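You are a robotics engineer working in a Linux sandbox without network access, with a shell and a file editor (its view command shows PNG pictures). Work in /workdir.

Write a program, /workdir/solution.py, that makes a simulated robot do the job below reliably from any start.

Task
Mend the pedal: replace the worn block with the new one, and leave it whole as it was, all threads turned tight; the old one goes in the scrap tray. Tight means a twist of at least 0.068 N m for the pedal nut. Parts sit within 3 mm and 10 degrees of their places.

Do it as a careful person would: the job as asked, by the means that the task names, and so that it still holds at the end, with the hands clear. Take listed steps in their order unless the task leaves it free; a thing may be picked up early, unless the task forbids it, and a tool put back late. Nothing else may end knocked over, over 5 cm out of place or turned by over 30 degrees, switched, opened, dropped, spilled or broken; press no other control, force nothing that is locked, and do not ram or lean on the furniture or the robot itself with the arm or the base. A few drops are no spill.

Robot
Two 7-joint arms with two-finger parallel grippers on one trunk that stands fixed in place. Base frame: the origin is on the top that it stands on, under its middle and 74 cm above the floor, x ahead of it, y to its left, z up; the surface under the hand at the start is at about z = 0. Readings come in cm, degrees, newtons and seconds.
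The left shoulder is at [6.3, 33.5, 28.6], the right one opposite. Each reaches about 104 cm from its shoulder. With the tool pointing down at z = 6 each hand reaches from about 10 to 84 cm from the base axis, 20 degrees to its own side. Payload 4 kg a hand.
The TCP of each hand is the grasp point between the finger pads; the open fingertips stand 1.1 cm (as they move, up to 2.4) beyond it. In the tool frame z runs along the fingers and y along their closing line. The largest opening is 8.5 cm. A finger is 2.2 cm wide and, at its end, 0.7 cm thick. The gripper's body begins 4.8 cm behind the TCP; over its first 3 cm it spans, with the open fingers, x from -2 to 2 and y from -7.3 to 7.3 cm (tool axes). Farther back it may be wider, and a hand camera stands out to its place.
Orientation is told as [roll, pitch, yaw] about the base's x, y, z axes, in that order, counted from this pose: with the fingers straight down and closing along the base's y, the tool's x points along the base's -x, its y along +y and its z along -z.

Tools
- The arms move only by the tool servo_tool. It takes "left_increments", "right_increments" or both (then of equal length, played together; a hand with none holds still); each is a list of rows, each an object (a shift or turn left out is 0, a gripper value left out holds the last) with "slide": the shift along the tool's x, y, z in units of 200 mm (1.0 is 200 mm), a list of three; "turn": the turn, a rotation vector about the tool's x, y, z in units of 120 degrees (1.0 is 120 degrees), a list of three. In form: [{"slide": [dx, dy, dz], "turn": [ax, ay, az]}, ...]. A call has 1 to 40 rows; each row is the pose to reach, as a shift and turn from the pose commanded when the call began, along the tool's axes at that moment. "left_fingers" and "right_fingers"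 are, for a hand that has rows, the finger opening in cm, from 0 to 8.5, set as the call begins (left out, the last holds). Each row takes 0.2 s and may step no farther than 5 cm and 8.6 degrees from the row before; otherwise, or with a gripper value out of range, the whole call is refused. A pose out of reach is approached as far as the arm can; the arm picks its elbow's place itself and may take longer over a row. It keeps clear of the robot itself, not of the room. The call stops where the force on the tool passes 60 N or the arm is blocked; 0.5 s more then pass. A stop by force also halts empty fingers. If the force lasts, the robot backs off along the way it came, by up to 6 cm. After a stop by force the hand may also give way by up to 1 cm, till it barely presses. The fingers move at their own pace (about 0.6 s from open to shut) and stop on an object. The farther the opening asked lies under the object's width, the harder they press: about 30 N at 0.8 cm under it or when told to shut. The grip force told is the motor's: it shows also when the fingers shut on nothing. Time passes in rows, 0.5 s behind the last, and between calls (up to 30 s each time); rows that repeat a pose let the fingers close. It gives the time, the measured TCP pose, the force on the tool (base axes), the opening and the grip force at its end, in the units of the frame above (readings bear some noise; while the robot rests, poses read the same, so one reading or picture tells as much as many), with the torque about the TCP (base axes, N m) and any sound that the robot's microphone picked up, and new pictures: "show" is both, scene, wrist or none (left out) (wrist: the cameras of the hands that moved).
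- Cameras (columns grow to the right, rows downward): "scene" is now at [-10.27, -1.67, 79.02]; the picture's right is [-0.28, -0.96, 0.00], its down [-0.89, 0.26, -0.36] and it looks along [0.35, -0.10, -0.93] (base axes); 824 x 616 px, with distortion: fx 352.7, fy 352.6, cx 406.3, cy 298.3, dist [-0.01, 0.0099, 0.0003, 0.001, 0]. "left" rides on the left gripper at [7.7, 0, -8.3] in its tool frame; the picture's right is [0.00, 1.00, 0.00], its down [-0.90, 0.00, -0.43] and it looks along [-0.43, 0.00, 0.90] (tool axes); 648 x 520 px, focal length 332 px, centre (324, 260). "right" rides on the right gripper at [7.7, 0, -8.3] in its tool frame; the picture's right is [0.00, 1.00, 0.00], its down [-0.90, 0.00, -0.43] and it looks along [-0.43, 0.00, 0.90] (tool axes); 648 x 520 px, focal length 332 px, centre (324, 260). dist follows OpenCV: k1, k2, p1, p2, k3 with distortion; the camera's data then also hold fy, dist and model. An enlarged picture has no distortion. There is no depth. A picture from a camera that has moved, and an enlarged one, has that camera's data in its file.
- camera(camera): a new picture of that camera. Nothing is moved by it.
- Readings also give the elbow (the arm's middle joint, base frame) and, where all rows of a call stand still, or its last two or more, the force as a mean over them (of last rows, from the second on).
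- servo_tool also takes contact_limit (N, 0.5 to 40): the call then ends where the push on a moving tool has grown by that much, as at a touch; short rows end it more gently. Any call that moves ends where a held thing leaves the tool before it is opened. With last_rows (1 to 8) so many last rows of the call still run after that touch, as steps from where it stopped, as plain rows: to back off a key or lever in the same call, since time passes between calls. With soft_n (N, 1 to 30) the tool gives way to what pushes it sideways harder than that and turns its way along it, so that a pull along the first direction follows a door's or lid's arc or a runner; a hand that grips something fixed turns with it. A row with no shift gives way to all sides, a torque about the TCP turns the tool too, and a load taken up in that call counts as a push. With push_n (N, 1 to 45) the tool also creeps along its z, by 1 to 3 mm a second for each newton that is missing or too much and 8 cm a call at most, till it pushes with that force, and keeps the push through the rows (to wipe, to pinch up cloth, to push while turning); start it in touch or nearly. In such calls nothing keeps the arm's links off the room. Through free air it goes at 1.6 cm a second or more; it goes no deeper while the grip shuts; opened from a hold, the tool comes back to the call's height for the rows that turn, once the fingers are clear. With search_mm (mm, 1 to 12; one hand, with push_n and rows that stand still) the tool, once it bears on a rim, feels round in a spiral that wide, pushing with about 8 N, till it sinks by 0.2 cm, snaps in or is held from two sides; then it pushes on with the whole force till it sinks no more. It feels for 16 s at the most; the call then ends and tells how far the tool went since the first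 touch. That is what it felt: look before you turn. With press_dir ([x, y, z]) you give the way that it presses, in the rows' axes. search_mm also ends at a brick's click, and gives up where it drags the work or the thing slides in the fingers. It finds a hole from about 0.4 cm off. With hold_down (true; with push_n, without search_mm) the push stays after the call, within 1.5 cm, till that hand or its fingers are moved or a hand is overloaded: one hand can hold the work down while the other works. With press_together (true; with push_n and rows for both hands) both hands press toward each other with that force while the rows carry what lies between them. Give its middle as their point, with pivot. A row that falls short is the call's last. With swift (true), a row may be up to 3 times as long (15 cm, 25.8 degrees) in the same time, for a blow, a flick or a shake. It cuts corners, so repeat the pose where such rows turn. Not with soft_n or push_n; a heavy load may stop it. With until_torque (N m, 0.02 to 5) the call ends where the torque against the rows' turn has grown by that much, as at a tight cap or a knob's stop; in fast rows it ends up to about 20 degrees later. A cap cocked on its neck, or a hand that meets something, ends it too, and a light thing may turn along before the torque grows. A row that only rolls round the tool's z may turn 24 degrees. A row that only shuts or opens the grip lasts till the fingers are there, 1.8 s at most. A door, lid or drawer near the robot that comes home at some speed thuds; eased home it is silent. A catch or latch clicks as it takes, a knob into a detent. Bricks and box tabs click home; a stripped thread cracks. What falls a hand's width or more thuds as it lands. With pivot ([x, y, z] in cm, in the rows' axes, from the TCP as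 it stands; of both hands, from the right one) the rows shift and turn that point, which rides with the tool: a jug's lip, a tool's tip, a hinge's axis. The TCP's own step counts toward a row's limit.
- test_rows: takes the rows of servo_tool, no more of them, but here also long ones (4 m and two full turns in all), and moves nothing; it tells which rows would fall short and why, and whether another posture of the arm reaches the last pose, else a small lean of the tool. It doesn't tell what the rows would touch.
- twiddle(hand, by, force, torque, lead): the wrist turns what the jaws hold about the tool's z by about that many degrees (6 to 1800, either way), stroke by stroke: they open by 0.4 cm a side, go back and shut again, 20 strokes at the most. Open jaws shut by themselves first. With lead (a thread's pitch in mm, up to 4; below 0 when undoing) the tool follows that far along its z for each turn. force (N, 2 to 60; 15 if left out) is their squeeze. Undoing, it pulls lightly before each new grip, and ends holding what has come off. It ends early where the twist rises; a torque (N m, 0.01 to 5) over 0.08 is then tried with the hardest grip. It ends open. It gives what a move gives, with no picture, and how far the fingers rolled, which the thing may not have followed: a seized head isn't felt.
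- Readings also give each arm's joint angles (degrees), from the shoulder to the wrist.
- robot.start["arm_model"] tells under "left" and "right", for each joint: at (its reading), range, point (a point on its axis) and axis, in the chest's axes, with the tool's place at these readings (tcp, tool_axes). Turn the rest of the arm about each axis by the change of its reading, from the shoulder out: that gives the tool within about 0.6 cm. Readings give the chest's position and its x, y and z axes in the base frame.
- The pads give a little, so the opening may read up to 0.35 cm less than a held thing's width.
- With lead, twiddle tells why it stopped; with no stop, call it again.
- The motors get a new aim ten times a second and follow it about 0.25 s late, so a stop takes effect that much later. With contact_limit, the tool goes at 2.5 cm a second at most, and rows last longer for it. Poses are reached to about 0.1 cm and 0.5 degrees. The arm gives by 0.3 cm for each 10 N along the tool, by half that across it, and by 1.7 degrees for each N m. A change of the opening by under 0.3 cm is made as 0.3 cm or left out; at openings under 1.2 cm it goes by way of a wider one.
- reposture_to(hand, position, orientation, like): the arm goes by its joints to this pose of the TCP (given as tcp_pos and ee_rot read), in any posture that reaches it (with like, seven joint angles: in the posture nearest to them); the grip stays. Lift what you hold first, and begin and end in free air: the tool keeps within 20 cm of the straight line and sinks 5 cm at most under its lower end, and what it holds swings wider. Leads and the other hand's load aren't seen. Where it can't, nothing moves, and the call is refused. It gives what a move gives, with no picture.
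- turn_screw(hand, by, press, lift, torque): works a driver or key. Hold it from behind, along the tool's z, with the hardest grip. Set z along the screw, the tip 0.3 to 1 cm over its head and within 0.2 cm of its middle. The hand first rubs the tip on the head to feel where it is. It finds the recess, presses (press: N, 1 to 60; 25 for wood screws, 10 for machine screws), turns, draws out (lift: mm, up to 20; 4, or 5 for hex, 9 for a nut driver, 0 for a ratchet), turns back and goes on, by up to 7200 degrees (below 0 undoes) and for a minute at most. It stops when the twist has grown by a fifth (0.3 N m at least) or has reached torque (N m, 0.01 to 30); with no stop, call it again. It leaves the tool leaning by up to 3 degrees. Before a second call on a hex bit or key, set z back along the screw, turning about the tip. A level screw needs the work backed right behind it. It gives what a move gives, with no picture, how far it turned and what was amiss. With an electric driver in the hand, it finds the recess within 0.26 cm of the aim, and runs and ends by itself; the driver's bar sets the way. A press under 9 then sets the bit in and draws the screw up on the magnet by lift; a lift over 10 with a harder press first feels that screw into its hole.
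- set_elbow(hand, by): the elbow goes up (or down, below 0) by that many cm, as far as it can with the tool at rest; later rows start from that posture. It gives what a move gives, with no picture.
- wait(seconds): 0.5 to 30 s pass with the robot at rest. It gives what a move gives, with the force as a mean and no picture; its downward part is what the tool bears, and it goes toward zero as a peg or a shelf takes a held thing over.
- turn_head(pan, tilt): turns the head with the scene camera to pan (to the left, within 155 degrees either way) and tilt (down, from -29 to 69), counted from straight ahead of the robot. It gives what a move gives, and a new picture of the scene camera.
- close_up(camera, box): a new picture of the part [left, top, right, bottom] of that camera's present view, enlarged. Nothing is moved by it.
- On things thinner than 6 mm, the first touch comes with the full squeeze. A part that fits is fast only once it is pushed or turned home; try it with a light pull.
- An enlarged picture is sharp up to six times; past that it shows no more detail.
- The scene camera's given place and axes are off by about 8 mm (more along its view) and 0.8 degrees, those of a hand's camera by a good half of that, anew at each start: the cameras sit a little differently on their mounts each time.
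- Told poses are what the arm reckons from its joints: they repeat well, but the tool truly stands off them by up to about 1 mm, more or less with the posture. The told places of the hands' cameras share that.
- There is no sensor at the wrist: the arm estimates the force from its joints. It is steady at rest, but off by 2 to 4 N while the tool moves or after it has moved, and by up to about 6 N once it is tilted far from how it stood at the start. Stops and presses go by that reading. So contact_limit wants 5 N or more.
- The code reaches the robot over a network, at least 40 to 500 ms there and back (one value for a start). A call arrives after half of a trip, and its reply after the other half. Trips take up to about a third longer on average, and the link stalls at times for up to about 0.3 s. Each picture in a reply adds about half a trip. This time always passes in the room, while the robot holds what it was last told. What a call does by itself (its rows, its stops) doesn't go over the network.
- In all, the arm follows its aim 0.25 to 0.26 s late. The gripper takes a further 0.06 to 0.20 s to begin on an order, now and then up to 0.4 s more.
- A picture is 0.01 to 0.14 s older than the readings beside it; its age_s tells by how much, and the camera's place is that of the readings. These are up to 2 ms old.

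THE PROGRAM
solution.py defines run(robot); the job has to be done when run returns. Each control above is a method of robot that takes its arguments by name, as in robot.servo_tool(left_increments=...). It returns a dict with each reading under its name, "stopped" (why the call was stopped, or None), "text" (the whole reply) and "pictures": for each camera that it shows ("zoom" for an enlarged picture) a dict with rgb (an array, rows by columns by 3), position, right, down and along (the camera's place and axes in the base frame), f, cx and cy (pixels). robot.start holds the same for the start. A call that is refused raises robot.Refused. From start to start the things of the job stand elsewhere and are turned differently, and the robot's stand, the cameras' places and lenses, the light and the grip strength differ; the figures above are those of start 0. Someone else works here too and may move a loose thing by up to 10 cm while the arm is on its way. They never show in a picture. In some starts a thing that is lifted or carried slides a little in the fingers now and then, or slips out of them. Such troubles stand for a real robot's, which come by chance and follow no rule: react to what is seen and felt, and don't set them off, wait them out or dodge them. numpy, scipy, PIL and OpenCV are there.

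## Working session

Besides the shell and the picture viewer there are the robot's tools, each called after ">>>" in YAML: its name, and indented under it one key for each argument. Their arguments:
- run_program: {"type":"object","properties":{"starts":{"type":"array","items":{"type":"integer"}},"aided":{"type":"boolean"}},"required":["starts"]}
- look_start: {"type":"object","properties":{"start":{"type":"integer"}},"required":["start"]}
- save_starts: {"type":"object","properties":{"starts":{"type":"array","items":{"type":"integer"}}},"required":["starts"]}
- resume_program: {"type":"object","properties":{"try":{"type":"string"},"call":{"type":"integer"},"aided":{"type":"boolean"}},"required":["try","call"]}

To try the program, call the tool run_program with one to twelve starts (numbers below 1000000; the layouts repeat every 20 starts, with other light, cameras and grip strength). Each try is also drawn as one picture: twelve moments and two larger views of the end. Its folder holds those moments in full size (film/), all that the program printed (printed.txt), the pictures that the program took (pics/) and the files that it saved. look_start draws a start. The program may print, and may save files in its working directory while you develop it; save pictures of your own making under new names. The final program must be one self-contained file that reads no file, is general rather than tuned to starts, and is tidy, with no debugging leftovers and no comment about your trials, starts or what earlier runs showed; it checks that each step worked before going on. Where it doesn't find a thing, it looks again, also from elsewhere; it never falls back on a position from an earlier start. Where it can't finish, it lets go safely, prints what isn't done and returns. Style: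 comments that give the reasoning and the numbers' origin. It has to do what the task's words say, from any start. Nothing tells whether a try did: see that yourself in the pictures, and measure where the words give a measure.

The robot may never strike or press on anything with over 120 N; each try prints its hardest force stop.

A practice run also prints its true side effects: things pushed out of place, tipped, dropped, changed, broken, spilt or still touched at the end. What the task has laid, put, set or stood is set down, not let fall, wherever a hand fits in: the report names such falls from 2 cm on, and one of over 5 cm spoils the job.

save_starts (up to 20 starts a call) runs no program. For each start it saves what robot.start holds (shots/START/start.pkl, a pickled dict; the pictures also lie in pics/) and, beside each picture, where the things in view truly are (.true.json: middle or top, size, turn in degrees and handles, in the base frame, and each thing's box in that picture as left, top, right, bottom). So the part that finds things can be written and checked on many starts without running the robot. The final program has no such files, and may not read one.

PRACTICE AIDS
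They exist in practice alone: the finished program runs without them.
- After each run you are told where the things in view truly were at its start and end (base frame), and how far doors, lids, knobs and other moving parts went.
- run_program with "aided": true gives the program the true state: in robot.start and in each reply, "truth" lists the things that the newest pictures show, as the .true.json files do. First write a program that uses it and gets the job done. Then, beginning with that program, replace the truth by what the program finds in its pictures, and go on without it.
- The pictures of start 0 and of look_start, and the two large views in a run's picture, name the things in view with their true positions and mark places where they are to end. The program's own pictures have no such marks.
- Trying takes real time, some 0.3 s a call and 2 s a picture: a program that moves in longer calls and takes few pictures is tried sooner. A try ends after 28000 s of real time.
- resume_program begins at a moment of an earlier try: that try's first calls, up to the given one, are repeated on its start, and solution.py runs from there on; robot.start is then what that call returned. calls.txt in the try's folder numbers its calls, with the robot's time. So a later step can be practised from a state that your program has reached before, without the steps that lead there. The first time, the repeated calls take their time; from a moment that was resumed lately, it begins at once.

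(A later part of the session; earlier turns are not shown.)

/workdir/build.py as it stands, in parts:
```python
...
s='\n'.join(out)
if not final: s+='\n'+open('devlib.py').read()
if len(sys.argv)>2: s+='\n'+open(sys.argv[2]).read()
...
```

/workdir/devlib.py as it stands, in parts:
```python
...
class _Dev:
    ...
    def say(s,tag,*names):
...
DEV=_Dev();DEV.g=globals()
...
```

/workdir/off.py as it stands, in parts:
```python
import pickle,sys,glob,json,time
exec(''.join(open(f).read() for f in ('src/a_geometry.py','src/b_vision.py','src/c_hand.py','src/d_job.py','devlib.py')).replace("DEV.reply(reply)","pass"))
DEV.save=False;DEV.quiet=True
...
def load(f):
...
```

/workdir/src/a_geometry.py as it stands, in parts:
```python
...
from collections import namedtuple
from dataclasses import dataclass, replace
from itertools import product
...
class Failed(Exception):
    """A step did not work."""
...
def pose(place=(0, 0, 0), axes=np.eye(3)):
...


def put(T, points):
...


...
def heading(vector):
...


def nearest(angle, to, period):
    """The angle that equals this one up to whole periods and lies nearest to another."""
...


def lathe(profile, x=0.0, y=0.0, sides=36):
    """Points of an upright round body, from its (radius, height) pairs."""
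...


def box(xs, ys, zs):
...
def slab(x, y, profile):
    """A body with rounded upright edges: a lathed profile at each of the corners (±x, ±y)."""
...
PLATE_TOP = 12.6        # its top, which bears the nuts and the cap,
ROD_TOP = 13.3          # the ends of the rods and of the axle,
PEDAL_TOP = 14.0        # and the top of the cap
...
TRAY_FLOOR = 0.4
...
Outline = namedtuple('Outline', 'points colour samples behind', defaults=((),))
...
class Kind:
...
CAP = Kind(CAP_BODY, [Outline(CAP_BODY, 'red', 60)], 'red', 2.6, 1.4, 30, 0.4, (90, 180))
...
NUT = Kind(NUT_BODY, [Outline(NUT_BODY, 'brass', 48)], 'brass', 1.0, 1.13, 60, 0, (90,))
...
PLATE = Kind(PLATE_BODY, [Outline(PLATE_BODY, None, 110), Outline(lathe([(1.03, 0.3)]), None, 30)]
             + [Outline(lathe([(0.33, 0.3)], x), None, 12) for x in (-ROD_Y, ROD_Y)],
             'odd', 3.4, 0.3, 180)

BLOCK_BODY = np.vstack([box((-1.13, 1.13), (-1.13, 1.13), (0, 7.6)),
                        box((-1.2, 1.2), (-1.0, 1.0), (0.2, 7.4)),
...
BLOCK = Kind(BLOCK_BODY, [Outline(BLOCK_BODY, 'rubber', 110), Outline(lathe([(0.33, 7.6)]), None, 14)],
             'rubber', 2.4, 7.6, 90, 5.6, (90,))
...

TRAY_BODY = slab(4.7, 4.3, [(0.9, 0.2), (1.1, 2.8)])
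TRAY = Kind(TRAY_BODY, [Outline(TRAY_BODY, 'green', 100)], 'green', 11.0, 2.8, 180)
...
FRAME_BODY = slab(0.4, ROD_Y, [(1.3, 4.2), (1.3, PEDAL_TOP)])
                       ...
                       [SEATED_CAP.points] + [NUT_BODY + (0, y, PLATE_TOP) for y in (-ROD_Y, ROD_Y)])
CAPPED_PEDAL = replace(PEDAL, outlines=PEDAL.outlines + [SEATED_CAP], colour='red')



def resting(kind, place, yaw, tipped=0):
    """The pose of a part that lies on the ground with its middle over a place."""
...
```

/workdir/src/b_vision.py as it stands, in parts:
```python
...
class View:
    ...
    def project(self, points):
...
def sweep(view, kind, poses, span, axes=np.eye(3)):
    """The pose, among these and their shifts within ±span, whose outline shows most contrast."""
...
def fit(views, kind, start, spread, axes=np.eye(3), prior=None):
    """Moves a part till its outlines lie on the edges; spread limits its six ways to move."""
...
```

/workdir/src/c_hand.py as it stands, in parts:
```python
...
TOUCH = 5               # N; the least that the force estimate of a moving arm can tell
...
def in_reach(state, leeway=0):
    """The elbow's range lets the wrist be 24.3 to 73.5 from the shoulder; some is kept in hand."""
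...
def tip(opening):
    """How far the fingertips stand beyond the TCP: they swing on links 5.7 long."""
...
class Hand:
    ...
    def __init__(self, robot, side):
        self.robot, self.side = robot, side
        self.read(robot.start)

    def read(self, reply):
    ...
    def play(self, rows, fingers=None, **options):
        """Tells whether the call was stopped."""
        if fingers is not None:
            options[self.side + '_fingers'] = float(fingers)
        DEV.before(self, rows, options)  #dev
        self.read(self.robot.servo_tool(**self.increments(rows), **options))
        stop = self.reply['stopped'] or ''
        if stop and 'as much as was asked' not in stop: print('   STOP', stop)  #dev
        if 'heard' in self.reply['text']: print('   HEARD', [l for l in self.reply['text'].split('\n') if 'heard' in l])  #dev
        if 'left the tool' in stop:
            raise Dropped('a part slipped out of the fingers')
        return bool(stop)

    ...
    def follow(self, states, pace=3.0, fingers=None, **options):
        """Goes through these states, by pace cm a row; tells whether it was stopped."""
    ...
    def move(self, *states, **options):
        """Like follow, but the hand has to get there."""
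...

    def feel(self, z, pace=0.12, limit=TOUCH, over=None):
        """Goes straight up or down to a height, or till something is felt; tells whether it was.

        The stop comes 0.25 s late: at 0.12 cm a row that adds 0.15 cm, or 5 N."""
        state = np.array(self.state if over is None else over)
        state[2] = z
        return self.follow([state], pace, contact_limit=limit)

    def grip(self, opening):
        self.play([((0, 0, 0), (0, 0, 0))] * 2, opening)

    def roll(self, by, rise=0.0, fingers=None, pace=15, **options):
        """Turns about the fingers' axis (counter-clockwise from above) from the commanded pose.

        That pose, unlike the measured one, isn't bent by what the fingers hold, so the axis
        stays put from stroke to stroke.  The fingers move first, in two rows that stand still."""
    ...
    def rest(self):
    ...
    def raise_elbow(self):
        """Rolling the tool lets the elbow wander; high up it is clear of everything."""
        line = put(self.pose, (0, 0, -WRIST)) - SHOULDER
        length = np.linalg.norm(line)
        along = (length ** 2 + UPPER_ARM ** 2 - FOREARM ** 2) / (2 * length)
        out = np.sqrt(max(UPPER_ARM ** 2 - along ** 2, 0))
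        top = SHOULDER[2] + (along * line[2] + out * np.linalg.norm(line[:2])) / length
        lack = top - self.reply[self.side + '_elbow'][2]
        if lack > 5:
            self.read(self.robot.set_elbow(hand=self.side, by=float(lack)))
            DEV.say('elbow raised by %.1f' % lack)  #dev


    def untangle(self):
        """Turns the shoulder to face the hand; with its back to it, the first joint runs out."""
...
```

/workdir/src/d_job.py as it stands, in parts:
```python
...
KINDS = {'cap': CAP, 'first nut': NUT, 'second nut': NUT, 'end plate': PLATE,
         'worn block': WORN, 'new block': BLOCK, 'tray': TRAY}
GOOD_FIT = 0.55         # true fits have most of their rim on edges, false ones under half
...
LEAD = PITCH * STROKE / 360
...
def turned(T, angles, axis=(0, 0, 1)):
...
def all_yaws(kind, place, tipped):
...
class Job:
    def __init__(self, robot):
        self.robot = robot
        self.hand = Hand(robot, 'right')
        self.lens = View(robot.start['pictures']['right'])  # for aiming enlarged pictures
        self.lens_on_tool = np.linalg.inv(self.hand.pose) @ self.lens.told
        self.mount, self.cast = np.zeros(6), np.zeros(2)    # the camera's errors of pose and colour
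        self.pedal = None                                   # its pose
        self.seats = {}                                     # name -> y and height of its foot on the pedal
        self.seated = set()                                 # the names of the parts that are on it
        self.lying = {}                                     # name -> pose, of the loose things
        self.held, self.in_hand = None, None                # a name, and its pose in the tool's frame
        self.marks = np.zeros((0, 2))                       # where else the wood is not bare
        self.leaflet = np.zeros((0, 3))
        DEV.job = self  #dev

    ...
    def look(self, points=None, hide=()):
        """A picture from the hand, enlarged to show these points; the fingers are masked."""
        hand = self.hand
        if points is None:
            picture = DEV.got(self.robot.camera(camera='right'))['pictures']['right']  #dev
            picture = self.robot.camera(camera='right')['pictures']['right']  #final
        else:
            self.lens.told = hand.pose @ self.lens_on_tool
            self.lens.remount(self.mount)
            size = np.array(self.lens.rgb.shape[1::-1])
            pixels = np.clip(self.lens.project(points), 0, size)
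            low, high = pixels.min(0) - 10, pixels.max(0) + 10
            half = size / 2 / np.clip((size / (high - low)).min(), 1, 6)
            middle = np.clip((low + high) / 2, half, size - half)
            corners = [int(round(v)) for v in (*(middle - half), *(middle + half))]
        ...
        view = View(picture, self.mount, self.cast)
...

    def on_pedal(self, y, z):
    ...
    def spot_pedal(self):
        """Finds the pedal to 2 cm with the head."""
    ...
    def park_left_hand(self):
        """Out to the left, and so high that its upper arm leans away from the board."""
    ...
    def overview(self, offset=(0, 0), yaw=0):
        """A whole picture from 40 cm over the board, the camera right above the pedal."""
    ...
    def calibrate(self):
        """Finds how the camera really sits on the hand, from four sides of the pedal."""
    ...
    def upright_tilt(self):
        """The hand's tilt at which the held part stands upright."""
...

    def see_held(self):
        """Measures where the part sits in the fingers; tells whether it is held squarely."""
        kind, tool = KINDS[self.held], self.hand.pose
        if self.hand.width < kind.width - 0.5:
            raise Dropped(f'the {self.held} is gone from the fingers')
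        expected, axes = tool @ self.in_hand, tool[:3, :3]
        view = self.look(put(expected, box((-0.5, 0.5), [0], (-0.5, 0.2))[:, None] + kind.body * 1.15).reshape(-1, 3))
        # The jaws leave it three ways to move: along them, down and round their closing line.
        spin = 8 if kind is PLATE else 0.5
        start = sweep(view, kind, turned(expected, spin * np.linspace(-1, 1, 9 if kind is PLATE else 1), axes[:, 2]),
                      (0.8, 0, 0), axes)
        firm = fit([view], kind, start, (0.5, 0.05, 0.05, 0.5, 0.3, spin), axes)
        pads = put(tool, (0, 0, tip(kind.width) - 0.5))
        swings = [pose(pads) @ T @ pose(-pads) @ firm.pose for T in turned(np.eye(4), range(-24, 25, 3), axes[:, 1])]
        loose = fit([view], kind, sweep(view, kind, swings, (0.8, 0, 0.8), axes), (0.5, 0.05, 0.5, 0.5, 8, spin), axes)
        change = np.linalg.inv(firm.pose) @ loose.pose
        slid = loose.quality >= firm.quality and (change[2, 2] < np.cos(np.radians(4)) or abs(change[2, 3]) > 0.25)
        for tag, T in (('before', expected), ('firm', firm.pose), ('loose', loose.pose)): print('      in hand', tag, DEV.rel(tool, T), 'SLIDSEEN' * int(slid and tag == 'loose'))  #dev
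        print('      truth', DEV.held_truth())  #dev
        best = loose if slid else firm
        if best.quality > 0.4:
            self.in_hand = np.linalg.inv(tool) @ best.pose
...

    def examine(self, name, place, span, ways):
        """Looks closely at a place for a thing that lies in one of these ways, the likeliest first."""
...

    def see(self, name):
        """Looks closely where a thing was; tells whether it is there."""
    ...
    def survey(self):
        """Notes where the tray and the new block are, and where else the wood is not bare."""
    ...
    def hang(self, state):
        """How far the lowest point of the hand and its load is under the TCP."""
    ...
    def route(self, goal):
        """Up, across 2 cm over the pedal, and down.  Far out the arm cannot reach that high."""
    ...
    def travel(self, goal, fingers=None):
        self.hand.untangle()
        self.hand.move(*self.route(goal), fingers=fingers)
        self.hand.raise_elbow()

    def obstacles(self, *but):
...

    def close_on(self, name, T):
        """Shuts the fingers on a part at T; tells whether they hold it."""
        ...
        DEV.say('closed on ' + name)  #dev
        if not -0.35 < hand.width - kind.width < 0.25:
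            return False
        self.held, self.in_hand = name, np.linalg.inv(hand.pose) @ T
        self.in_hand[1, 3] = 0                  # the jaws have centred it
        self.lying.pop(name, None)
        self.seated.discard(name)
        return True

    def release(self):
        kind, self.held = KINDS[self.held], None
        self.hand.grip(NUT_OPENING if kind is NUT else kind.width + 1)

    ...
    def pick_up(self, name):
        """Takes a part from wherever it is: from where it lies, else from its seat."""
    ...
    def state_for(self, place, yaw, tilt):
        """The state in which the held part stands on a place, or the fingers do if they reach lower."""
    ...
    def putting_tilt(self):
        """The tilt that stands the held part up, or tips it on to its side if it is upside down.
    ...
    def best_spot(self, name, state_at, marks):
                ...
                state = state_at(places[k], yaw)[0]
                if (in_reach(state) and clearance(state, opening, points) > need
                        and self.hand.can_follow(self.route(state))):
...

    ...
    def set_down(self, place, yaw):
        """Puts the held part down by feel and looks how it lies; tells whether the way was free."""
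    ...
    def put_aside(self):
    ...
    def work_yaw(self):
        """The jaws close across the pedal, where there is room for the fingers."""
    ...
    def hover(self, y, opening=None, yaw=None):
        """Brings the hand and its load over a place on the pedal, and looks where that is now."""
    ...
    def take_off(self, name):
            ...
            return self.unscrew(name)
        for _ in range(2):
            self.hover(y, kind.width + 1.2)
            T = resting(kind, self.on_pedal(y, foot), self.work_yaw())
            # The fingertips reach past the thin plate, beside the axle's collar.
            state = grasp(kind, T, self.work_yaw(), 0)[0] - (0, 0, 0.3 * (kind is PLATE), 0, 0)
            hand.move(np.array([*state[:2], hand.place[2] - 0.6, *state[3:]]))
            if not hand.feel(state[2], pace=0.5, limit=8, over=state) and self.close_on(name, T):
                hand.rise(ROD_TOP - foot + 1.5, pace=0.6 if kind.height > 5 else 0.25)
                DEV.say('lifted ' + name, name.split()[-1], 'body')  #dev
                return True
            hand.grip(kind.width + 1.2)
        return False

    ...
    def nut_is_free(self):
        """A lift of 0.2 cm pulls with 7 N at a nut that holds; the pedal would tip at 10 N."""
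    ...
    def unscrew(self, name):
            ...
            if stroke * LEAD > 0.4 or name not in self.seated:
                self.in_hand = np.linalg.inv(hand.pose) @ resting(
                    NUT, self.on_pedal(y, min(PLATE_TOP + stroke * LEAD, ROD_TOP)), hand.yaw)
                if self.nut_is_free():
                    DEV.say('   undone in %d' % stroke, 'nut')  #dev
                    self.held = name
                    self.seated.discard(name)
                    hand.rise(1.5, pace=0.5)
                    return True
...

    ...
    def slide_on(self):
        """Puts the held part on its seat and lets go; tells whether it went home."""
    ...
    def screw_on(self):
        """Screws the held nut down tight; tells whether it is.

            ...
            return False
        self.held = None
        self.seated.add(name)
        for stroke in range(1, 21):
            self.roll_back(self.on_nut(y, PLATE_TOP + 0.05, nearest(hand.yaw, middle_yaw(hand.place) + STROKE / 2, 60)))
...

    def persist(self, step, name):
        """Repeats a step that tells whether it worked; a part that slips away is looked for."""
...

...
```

View /workdir/v/m.png

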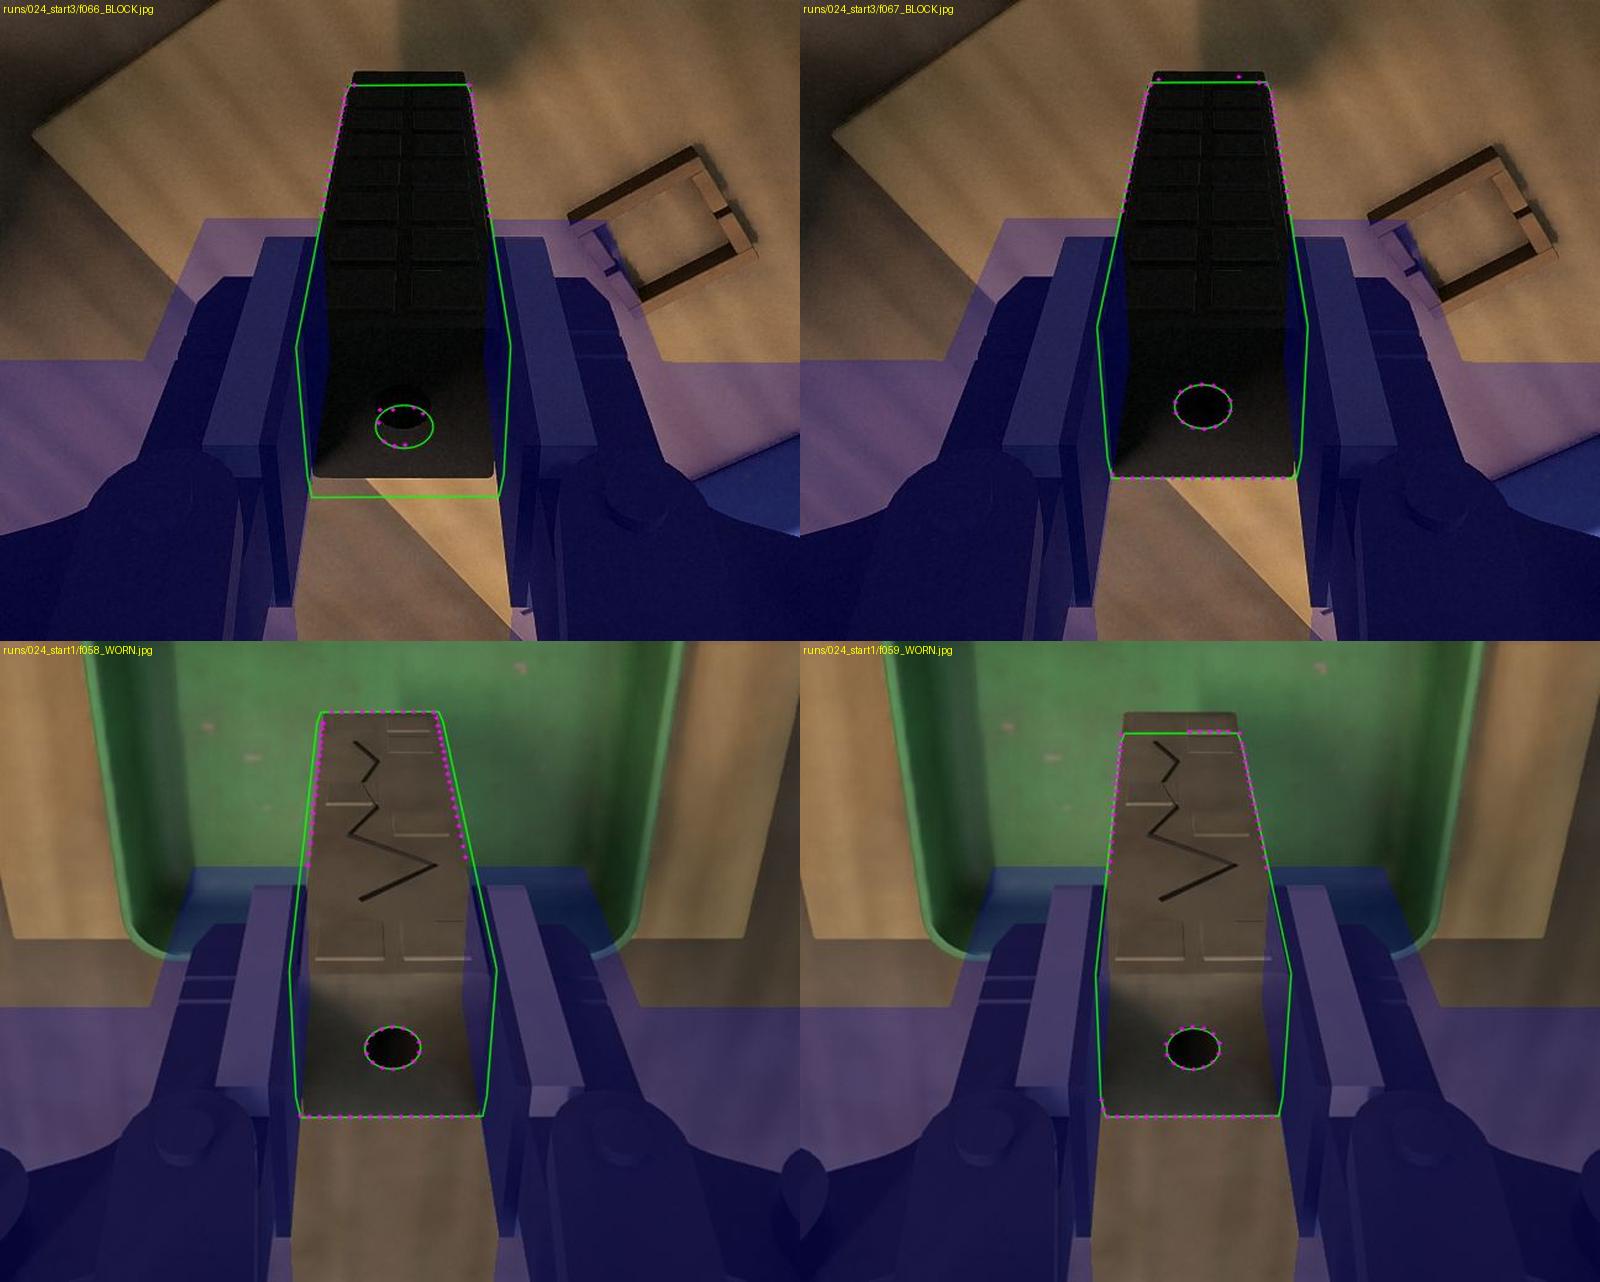

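```bash
cd /workdir && cat > /tmp/t.py <<'E'
exec(open('off.py').read())
def model(a,r,b,c,colour,end=0.2):
    body=slab(a-r,a-r,[(r,0.0),(r,7.6)]) if r else box((-a,a),(-a,a),(0,7.6))
    if c: body=np.vstack([body,box((-c,c),(-b,b),(end,7.6-end)),box((-b,b),(-c,c),(end,7.6-end))])
    return replace(BLOCK,body=body,outlines=[Outline(body,colour,110),BLOCK.outlines[1]])
data={'worn block':[],'new block':[]}
for f in sorted(glob.glob('runs/024_start*/k*.pkl'))+sorted(glob.glob('runs/023_start*/k*.pkl')):
    d=pickle.load(open(f,'rb'))
    if d['held'] in data and d['pic']['f']>600 and d['in_hand'] is not None:
        v,d=load(f)
        if d['held'] not in d['T']: continue
        t=d['T'][d['held']]
        T=d['tool']@d['in_hand']; 
        c=put(T,(0,0,3.8)); T=pose(np.array(t['centre'])-c)@T
        px=v.project(put(T,(0,0,3.8)))
        if abs(px[0]-324)<60 and abs(px[1]-260)<120: data[d['held']].append((f,v,T,d['tool']))
print({k:len(v) for k,v in data.items()})
for name,colour,cands in (('worn block',None,[(1.13,0,1,1.2),(1.13,0,0,0),(1.13,0.1,0,0),(1.15,0.1,0,0),(1.15,0.2,0,0),(1.17,0.1,0,0),(1.17,0.2,0,0),(1.2,0.2,0,0),(1.1,0,0,0)]),
     ('new block','rubber',[(1.13,0,1,1.2),(1.13,0,0,0),(1.13,0.1,1,1.2),(1.13,0.1,0.9,1.2),(1.13,0.1,1,1.17),(1.15,0.1,0,0),(1.17,0.1,0,0),(1.2,0.2,0,0),(1.2,0.3,0,0)])):
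  for c in cands:
    K=model(*c,colour); out=[]
    for f,v,T,tool in data[name]:
        r=fit([v],K,T,(0.5,0.05,0.5,0.5,8,0.5),tool[:3,:3])
        D=np.linalg.inv(tool)@r.pose; D0=np.linalg.inv(tool)@T
        out.append((r.quality,D[0,3]-D0[0,3],D[2,3]-D0[2,3],np.degrees(np.arctan2(D[0,2],-D[2,2]))))
    out=np.array(out);print(name,c,out.mean(0),out.std(0))
E
python3 /tmp/t.py
```

```text
{'worn block': 4, 'new block': 8}
worn block (1.13, 0, 1, 1.2) [ 0.53 -0.08  0.11 -0.33] [0.04 0.05 0.03 0.07]
worn block (1.13, 0, 0, 0) [ 0.66 -0.12  0.21 -0.96] [0.04 0.06 0.08 0.6 ]
worn block (1.13, 0.1, 0, 0) [ 0.75 -0.12  0.2  -0.84] [0.06 0.06 0.06 0.44]
worn block (1.15, 0.1, 0, 0) [ 0.62 -0.17  0.3  -1.1 ] [0.05 0.06 0.06 0.54]
worn block (1.15, 0.2, 0, 0) [ 0.73 -0.16  0.26 -0.88] [0.05 0.05 0.03 0.26]
worn block (1.17, 0.1, 0, 0) [ 0.56 -0.22  0.38 -1.29] [0.08 0.05 0.04 0.44]
worn block (1.17, 0.2, 0, 0) [ 0.65 -0.22  0.37 -1.17] [0.03 0.05 0.03 0.27]
worn block (1.2, 0.2, 0, 0) [ 0.58 -0.3   0.52 -1.61] [0.07 0.05 0.02 0.26]
worn block (1.1, 0, 0, 0) [ 0.74 -0.05  0.1  -0.7 ] [0.07 0.06 0.06 0.38]
new block (1.13, 0, 1, 1.2) [ 0.73 -0.13  0.22 -1.01] [0.06 0.06 0.12 0.51]
new block (1.13, 0, 0, 0) [ 0.91 -0.06  0.06 -0.15] [0.02 0.05 0.06 0.15]
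new block (1.13, 0.1, 1, 1.2) [ 0.74 -0.13  0.23 -1.01] [0.06 0.05 0.11 0.51]
new block (1.13, 0.1, 0.9, 1.2) [ 0.85 -0.12  0.18 -0.74] [0.06 0.05 0.08 0.27]
new block (1.13, 0.1, 1, 1.17) [ 0.89 -0.1   0.14 -0.48] [0.03 0.05 0.07 0.19]
new block (1.15, 0.1, 0, 0) [ 0.91 -0.11  0.13 -0.21] [0.02 0.05 0.06 0.13]
new block (1.17, 0.1, 0, 0) [ 0.91 -0.18  0.27 -0.65] [0.03 0.05 0.07 0.15]
new block (1.2, 0.2, 0, 0) [ 0.88 -0.26  0.39 -0.84] [0.03 0.05 0.08 0.14]
new block (1.2, 0.3, 0, 0) [ 0.89 -0.22  0.3  -0.45] [0.02 0.05 0.06 0.1 ]
```

```bash
cd /workdir && python3 - <<'E'
s=open('/tmp/t.py').read()
i=s.index("for name,colour,cands")
s=s[:i]+'''
C=[(1.13,0,0,0),(1.12,0,0,0),(1.12,0.05,0,0),(1.1,0,0,0),(1.1,0.05,0,0),(1.1,0.1,0,0),(1.12,0.1,0,0),(1.08,0,0,0)]
for name,colour in (('worn block',None),('new block','rubber')):
  for c in C:
    K=model(*c,colour); out=[]
    for f,v,T,tool in data[name]:
        r=fit([v],K,T,(0.5,0.05,0.5,0.5,8,0.5),tool[:3,:3])
        r2=fit([v],K,sweep(v,K,[T],(0.8,0,0),tool[:3,:3]),(0.5,0.05,0.05,0.5,0.3,0.5),tool[:3,:3])
        D=np.linalg.inv(tool)@r.pose; D0=np.linalg.inv(tool)@T; D2=np.linalg.inv(tool)@r2.pose
        out.append((r.quality,D[0,3]-D0[0,3],D[2,3]-D0[2,3],np.degrees(np.arctan2(D[0,2],-D[2,2])),r2.quality,D2[0,3]-D0[0,3]))
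    out=np.array(out);print(name,c,out.mean(0),out.std(0))
'''
open('/tmp/t2.py','w').write(s)
E
python3 /tmp/t2.py
```

```text
{'worn block': 4, 'new block': 8}
worn block (1.13, 0, 0, 0) [ 0.66 -0.12  0.21 -0.96  0.61 -0.06] [0.04 0.06 0.08 0.6  0.06 0.04]
worn block (1.12, 0, 0, 0) [ 0.67 -0.09  0.16 -0.8   0.65 -0.05] [0.03 0.06 0.08 0.56 0.05 0.04]
worn block (1.12, 0.05, 0, 0) [ 0.75 -0.1   0.17 -0.84  0.62 -0.05] [0.06 0.06 0.07 0.48 0.05 0.04]
worn block (1.1, 0, 0, 0) [ 0.74 -0.05  0.1  -0.7   0.68 -0.04] [0.07 0.06 0.06 0.38 0.03 0.06]
worn block (1.1, 0.05, 0, 0) [ 0.77 -0.04  0.07 -0.51  0.77 -0.04] [0.11 0.05 0.04 0.24 0.09 0.05]
worn block (1.1, 0.1, 0, 0) [ 0.82 -0.03  0.04 -0.36  0.82 -0.03] [0.1  0.04 0.01 0.16 0.11 0.04]
worn block (1.12, 0.1, 0, 0) [ 0.78 -0.09  0.15 -0.71  0.66 -0.06] [0.09 0.05 0.05 0.39 0.05 0.04]
worn block (1.08, 0, 0, 0) [ 0.74  0.01 -0.   -0.39  0.71 -0.02] [0.08 0.04 0.03 0.17 0.11 0.03]
new block (1.13, 0, 0, 0) [ 0.91 -0.06  0.06 -0.15  0.91 -0.06] [0.02 0.05 0.06 0.15 0.02 0.06]
new block (1.12, 0, 0, 0) [ 0.9  -0.03 -0.01  0.07  0.89 -0.03] [0.03 0.05 0.05 0.14 0.04 0.06]
new block (1.12, 0.05, 0, 0) [ 0.88 -0.01 -0.04  0.26  0.84 -0.02] [0.05 0.05 0.07 0.25 0.09 0.06]
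new block (1.1, 0, 0, 0) [ 0.85  0.05 -0.15  0.52  0.8   0.01] [0.06 0.05 0.06 0.27 0.09 0.07]
new block (1.1, 0.05, 0, 0) [ 0.83  0.06 -0.19  0.74  0.71  0.01] [0.06 0.05 0.08 0.38 0.08 0.07]
new block (1.1, 0.1, 0, 0) [ 0.76  0.07 -0.21  0.88  0.67  0.01] [0.04 0.05 0.1  0.54 0.08 0.07]
new block (1.12, 0.1, 0, 0) [ 0.87  0.   -0.08  0.47  0.81 -0.02] [0.08 0.05 0.08 0.38 0.1  0.07]
new block (1.08, 0, 0, 0) [ 0.78  0.12 -0.28  0.95  0.65  0.04] [0.05 0.05 0.08 0.41 0.05 0.07]
```

```bash
cd /workdir && cp -r src src_v2 && python3 - <<'E'
import re
def sub(path, old, new, count=1):
    s=open(path).read()
    assert s.count(old)>=1, (path, old)
    if count==1: assert s.count(old)==1, ('many', old)
    open(path,'w').write(s.replace(old,new))
A,B,C,D='src/a_geometry.py','src/b_vision.py','src/c_hand.py','src/d_job.py'
s=open(A).read()
i=s.index('BLOCK_BODY = np.vstack'); j=s.index('TRAY_BODY =')
s=s[:i]+'''BORE = Outline(lathe([(0.33, 7.6)]), None, 14)
BLOCK_BODY = box((-1.125, 1.125), (-1.125, 1.125), (0, 7.6))
BLOCK = Kind(BLOCK_BODY, [Outline(BLOCK_BODY, 'rubber', 110), BORE], 'rubber', 2.3, 7.6, 90, 5.6, (90,))
WORN_BODY = slab(1, 1, [(0.1, 0), (0.1, 7.6)])
WORN = replace(BLOCK, body=WORN_BODY, outlines=[Outline(WORN_BODY, None, 110), BORE], colour='odd')

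'''+s[j:]
s=s.replace("colour='red')\n\n\n\ndef resting","colour='red')\n\n\ndef resting")
open(A,'w').write(s)

sub(C,"""        self.robot, self.side = robot, side
        self.read(robot.start)""","""        self.robot, self.side = robot, side
        self.holding = 0                        # the width of the loose part in the fingers
        self.read(robot.start)""")
sub(C,"""        if 'left the tool' in stop:
            raise""","""        if self.holding and ('left the tool' in stop or self.width < self.holding - 0.5):
            raise""")
sub(C,'''    def feel(self, z, pace=0.12, limit=TOUCH, over=None):
        """Goes straight up or down to a height, or till something is felt; tells whether it was.

        The stop comes 0.25 s late: at 0.12 cm a row that adds 0.15 cm, or 5 N."""
        state = np.array(self.state if over is None else over)
        state[2] = z
        return self.follow([state], pace, contact_limit=limit)
''','''    def feel(self, z, pace=0.12, limit=TOUCH, over=None):
        """Goes straight up or down to a height, or till something is felt; tells whether it was.

        The stop comes 0.25 s late: at 0.12 cm a row that adds 0.15 cm, or 5 N.  The force
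        estimate alone can stray by as much, so only a second stop in the same place counts."""
        state, before = np.array(self.state if over is None else over), np.inf
        state[2] = z
        while self.follow([state], pace if before == np.inf else min(pace, 0.2), contact_limit=limit):
            if abs(self.place[2] - before) < 0.12:
                return True
            if before != np.inf: print('   STOPPED AGAIN %.2f after %.2f' % (self.place[2], before))  #dev
            before = self.place[2]
        if before != np.inf: print('   FALSE STOP at %.2f, on to %.2f' % (before, self.place[2]))  #dev
        return False
''')
sub(C,"""by %.1f' % lack)  #dev


    def untangle""","""by %.1f' % lack)  #dev

    def untangle""")

s=open(D).read()
i=s.index('    def see_held(self):'); j=s.index('    def examine(')
s=s[:i]+'''    def see_held(self):
        """Measures where the part sits in the fingers; tells whether it is still held squarely."""
        kind, tool = KINDS[self.held], self.hand.pose
        expected, axes = tool @ self.in_hand, tool[:3, :3]
        view = self.look(put(expected, box((-0.5, 0.5), [0], (-0.5, 0.2))[:, None] + kind.body * 1.15).reshape(-1, 3))
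        spin = 3 if kind is PLATE else 0.5      # the plate's round sides don't square it
        result = fit([view], kind, sweep(view, kind, [expected], (0.2, 0, 0), axes), (0.3, 0.05, 0.05, 0.5, 0.3, spin), axes)
        print('      in hand', DEV.rel(tool, expected), '->', DEV.rel(tool, result.pose), 'q %.2f' % result.quality, 'truth', DEV.held_truth())  #dev
        if result.quality < GOOD_FIT or np.linalg.norm(result.pose[:3, 3] - expected[:3, 3]) > 0.22:
            # The jaws leave it three ways to slide: along them, down and round their closing line.
            # One picture tells these apart well enough to put it down, but not to thread it on.
            pads = put(tool, (0, 0, tip(kind.width) - 0.5))
            swings = [pose(pads) @ T @ pose(-pads) @ expected for T in turned(np.eye(4), range(-24, 25, 3), axes[:, 1])]
            result = fit([view], kind, sweep(view, kind, swings, (1, 0, 1), axes), (0.5, 0.05, 0.5, 0.5, 8, spin), axes)
            print('   SLIDSEEN', DEV.rel(tool, result.pose), 'q %.2f' % result.quality)  #dev
            self.square = False
        if result.quality > 0.4:
            self.in_hand = np.linalg.inv(tool) @ result.pose
        return self.square

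'''+s[j:]
open(D,'w').write(s)
sub(D,"""        self.marks = np.zeros((0, 2)) ""","""        self.square = False                                 # whether it is held well enough to be fitted
        self.marks = np.zeros((0, 2)) """)
sub(D,'''        self.hand.untangle()
        self.hand.move(*self.route(goal), fingers=fingers)
        self.hand.raise_elbow()
''','''        hand = self.hand
        hand.untangle()
        first, *rest = self.route(goal)
        if rest and fingers is not None and fingers > hand.width + 0.3:     # open only up in the air
            hand.move(first)
            hand.move(*rest, fingers=fingers)
        else:
            hand.move(first, *rest, fingers=fingers)
        hand.raise_elbow()
''')
sub(D,'''    def close_on(self, name, T):''','''    def hold(self, name, T):
        """Notes that the part at T is now in the fingers, whose jaws have centred it."""
        self.held, self.in_hand = name, np.linalg.inv(self.hand.pose) @ T
        self.in_hand[1, 3] = 0
        self.square = abs(self.upright_tilt()) < 3
        self.hand.holding = KINDS[name].width
        self.lying.pop(name, None)
        self.seated.discard(name)

    def hold_nothing(self):
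        self.held, self.hand.holding = None, 0

    def close_on(self, name, T):''')
sub(D,'''        if not -0.35 < hand.width - kind.width < 0.25:
            return False
        self.held, self.in_hand = name, np.linalg.inv(hand.pose) @ T
        self.in_hand[1, 3] = 0                  # the jaws have centred it
        self.lying.pop(name, None)
        self.seated.discard(name)
        return True

    def release(self):
        kind, self.held = KINDS[self.held], None
''','''        if abs(hand.width - kind.width) < 0.3:
            self.hold(name, T)
        return bool(self.held)

    def release(self):
        kind = KINDS[self.held]
        self.hold_nothing()
''')
sub(D,"""                if (in_reach(state) and clearance""","""                if (in_reach(state, -2) and clearance""")
sub(D,'''                self.in_hand = np.linalg.inv(hand.pose) @ resting(
                    NUT, self.on_pedal(y, min(PLATE_TOP + stroke * LEAD, ROD_TOP)), hand.yaw)
                if self.nut_is_free():
                    DEV.say('   undone in %d' % stroke, 'nut')  #dev
                    self.held = name
                    self.seated.discard(name)
''','''                on_rod = resting(NUT, self.on_pedal(y, min(PLATE_TOP + stroke * LEAD, ROD_TOP)), hand.yaw)
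                in_hand = np.linalg.inv(hand.pose) @ on_rod
                if self.nut_is_free():
                    DEV.say('   undone in %d' % stroke, 'nut')  #dev
                    self.hold(name, hand.pose @ in_hand)
''')
sub(D,'''        for _ in range(2):
            if hand.place[2] - home > 0.3:
                # The holes have little play, and rubber doesn't slide down a chamfer by itself.
                hand.play([((0, 0, 0), (0, 0, 0))] * 2, push_n=6, search_mm=4)
                DEV.say('searched %s: over home %.2f' % (name, hand.place[2] - home), name.split()[-1], 'body')  #dev
                hand.feel(home - 0.5)
        seated = abs(hand.place[2] - home) < 0.3
        if seated and KINDS[name] is CAP:
            hand.feel(home - 1.2, limit=18)             # it snaps in at 12 to 14 N
''','''        for _ in range(2):
            if hand.place[2] - home > 0.3:
                # The holes have little play, and rubber doesn't slide down a chamfer by itself.
                # Once the part is on the rod, feeling round would only drag the pedal.
                search = {'search_mm': 4} if top - hand.place[2] < 1 else {}
                hand.play([((0, 0, 0), (0, 0, 0))] * 2, push_n=6 if search else 10, **search)
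                DEV.say('searched %s: over home %.2f' % (name, hand.place[2] - home), name.split()[-1], 'body')  #dev
                hand.feel(home - 0.5)
        seated = abs(hand.place[2] - home) < 0.3
        if seated and KINDS[name] is CAP:
            hand.follow([hand.state - (0, 0, 1.2, 0, 0)], 0.12, contact_limit=18)   # it snaps in at 12 to 14 N
''')
sub(D,'''        self.held = None
        self.seated.add(name)
        for stroke''','''        self.hold_nothing()
        self.seated.add(name)
        for stroke''')
s=open(D).read()
i=s.index('    def persist(self, step, name):')
s=s[:i]+'''    def back_off(self):
        """Lifts the hand clear of whatever it was doing."""
        hand = self.hand
        if not self.held and hand.width < 4:
            hand.grip(hand.width + 0.8)
        hand.feel(max(hand.place[2] + 1, self.pedal[2, 3] + PEDAL_TOP + 2 + self.hang(hand.state)), pace=0.5, limit=10)

    def persist(self, step, name):
        """Repeats a step till it tells that it has worked; a part that slips away is looked for."""
        failures = 0
        for _ in range(12):
            try:
                if failures:
                    self.back_off()
                if step(name):
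                    return
            except Dropped:
                DEV.say('DROPPED ' + name)  #dev
                self.hold_nothing()
                self.hand.rest()
            except (Failed, self.robot.Refused):
                DEV.trouble()  #dev
                failures += 1
                if failures == 3:
                    raise
        raise Failed(f'the {name} cannot be got to its place')

    def in_tray(self, name):
        inside = put(np.linalg.inv(self.lying['tray']) @ self.lying[name], KINDS[name].body)
        return np.all(abs(inside[:, :2]) < (5.7, 5.3)) and inside[:, 2].min() < 1.5

    def strip(self, name):
        self.survey()
        if not self.held:
            self.pick_up(name)
        self.put_aside()
        return True

    def scrap(self, name):
        self.survey()
        if not self.held:
            if name not in self.seated and (name in self.lying and self.see(name) or self.search(name)):
                if self.in_tray(name):
                    return True
            self.pick_up(name)
        self.travel(self.state_for(self.lying['tray'][:3, 3] + (0, 0, 10), self.work_yaw(), self.putting_tilt()))
        if not self.see('tray'):
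            return False
        tray = self.lying['tray']
        yaw = nearest(heading(tray[:3, 0]), self.work_yaw(), 90)
        return (self.set_down(np.append(tray[:2, 3], self.pedal[2, 3] + TRAY_FLOOR), yaw)
                and name in self.lying and self.in_tray(name))

    def refit(self, name):
        if not self.held:
            self.pick_up(name)
        if self.see_held() and (self.screw_on() if KINDS[name] is NUT else self.slide_on()):
            return True
        # Whatever was amiss, a fresh grip from the board is the cure.
        if self.held:
            self.put_aside()
        return False

    def inspect(self):
        """A last look at the pedal: the cap and both nuts have to sit where they sat at first."""
        self.hover(0, 8.5)
        view = self.look(put(self.pedal, FRAME_BODY[FRAME_BODY[:, 2] > PLATE_TOP] * (1.3, 1.2, 1)))
        for name in ('first nut', 'second nut', 'cap'):
            kind, seat = KINDS[name], self.on_pedal(*self.seats[name])
            result = fit([view], kind, sweep(view, kind, all_yaws(kind, seat, 0), (0.2, 0.2, 0)), (0.2, 0.2, 0.05, 1, 1, 10))
            if result.quality < GOOD_FIT or np.linalg.norm(result.pose[:3, 3] - seat) > 0.3:
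                raise Failed(f'the {name} is not seen on its seat')

    def do(self):
        self.spot_pedal()
        self.park_left_hand()
        if not any(self.calibrate() for _ in range(3)):
            raise Failed('the pedal could not be measured')
        while self.to_do:
            step, name = self.to_do[0]
            self.persist(step, name)
            del self.to_do[0]
        self.inspect()
        self.persist(self.scrap, 'worn block')      # it has to be there still
        self.overview()

    def give_up(self):
        """Sets down what is held, if need be just where the hand is, and lifts the hand clear."""
        hand = self.hand
        with suppress(Failed, self.robot.Refused):
            self.back_off()
            if self.held:
                self.put_aside()
        with suppress(Failed, self.robot.Refused):
            if self.held:
                hand.feel(self.hang(hand.state) - 0.5, pace=0.3)
                self.release()
        self.hold_nothing()
        self.back_off()


def run(robot):
    job = Job(robot)
    try:
        job.do()
        print('The pedal is mended.')
    except (Failed, robot.Refused) as failure:
        DEV.trouble()  #dev
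        print(f'Stopped: {failure}.')
        print('Not done: ' + ', '.join([f'{step.__name__} the {name}' for step, name in job.to_do] + ['the last check.']))
        if job.pedal is not None:
            with suppress(robot.Refused):
                job.give_up()
    DEV.end()  #dev
'''
open(D,'w').write(s)
sub(D,"""        DEV.job = self  #dev""","""        self.to_do = ([(self.strip, name) for name in ('cap', 'first nut', 'second nut', 'end plate')]
                      + [(self.scrap, 'worn block')]
                      + [(self.refit, name) for name in ('new block', 'end plate', 'first nut', 'second nut', 'cap')])
        DEV.job = self  #dev""")
sub(A,"from dataclasses","from contextlib import suppress\nfrom dataclasses")
open('devlib.py','a').write('''
def _trouble(s):
    import traceback;t=traceback.format_exc().split('\\n');print('   TROUBLE',' <- '.join(l.split(' in ')[-1] for l in t[::-1] if l.strip().startswith('File')),t[-2])
_Dev.trouble=_trouble
''')
E
python3 build.py
cat > rep.sh <<'E'
#!/bin/bash
# notable lines of a run
for d in runs/$1_start*; do echo "== $d: $(grep -c 'fit#' $d/printed.txt) fits; $(tail -1 $d/calls.txt)"; grep -E 'SLID|MOVED|DROPPED|STOP|SHORT|unreachable|searched|TROUBLE|Stopped|Not done|mended|Error|thud|untangled|INJECT' $d/printed.txt | cut -c1-${2:-170} | head -${3:-25}; done
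E
chmod +x rep.sh
```

```text
built 1456 lines
```

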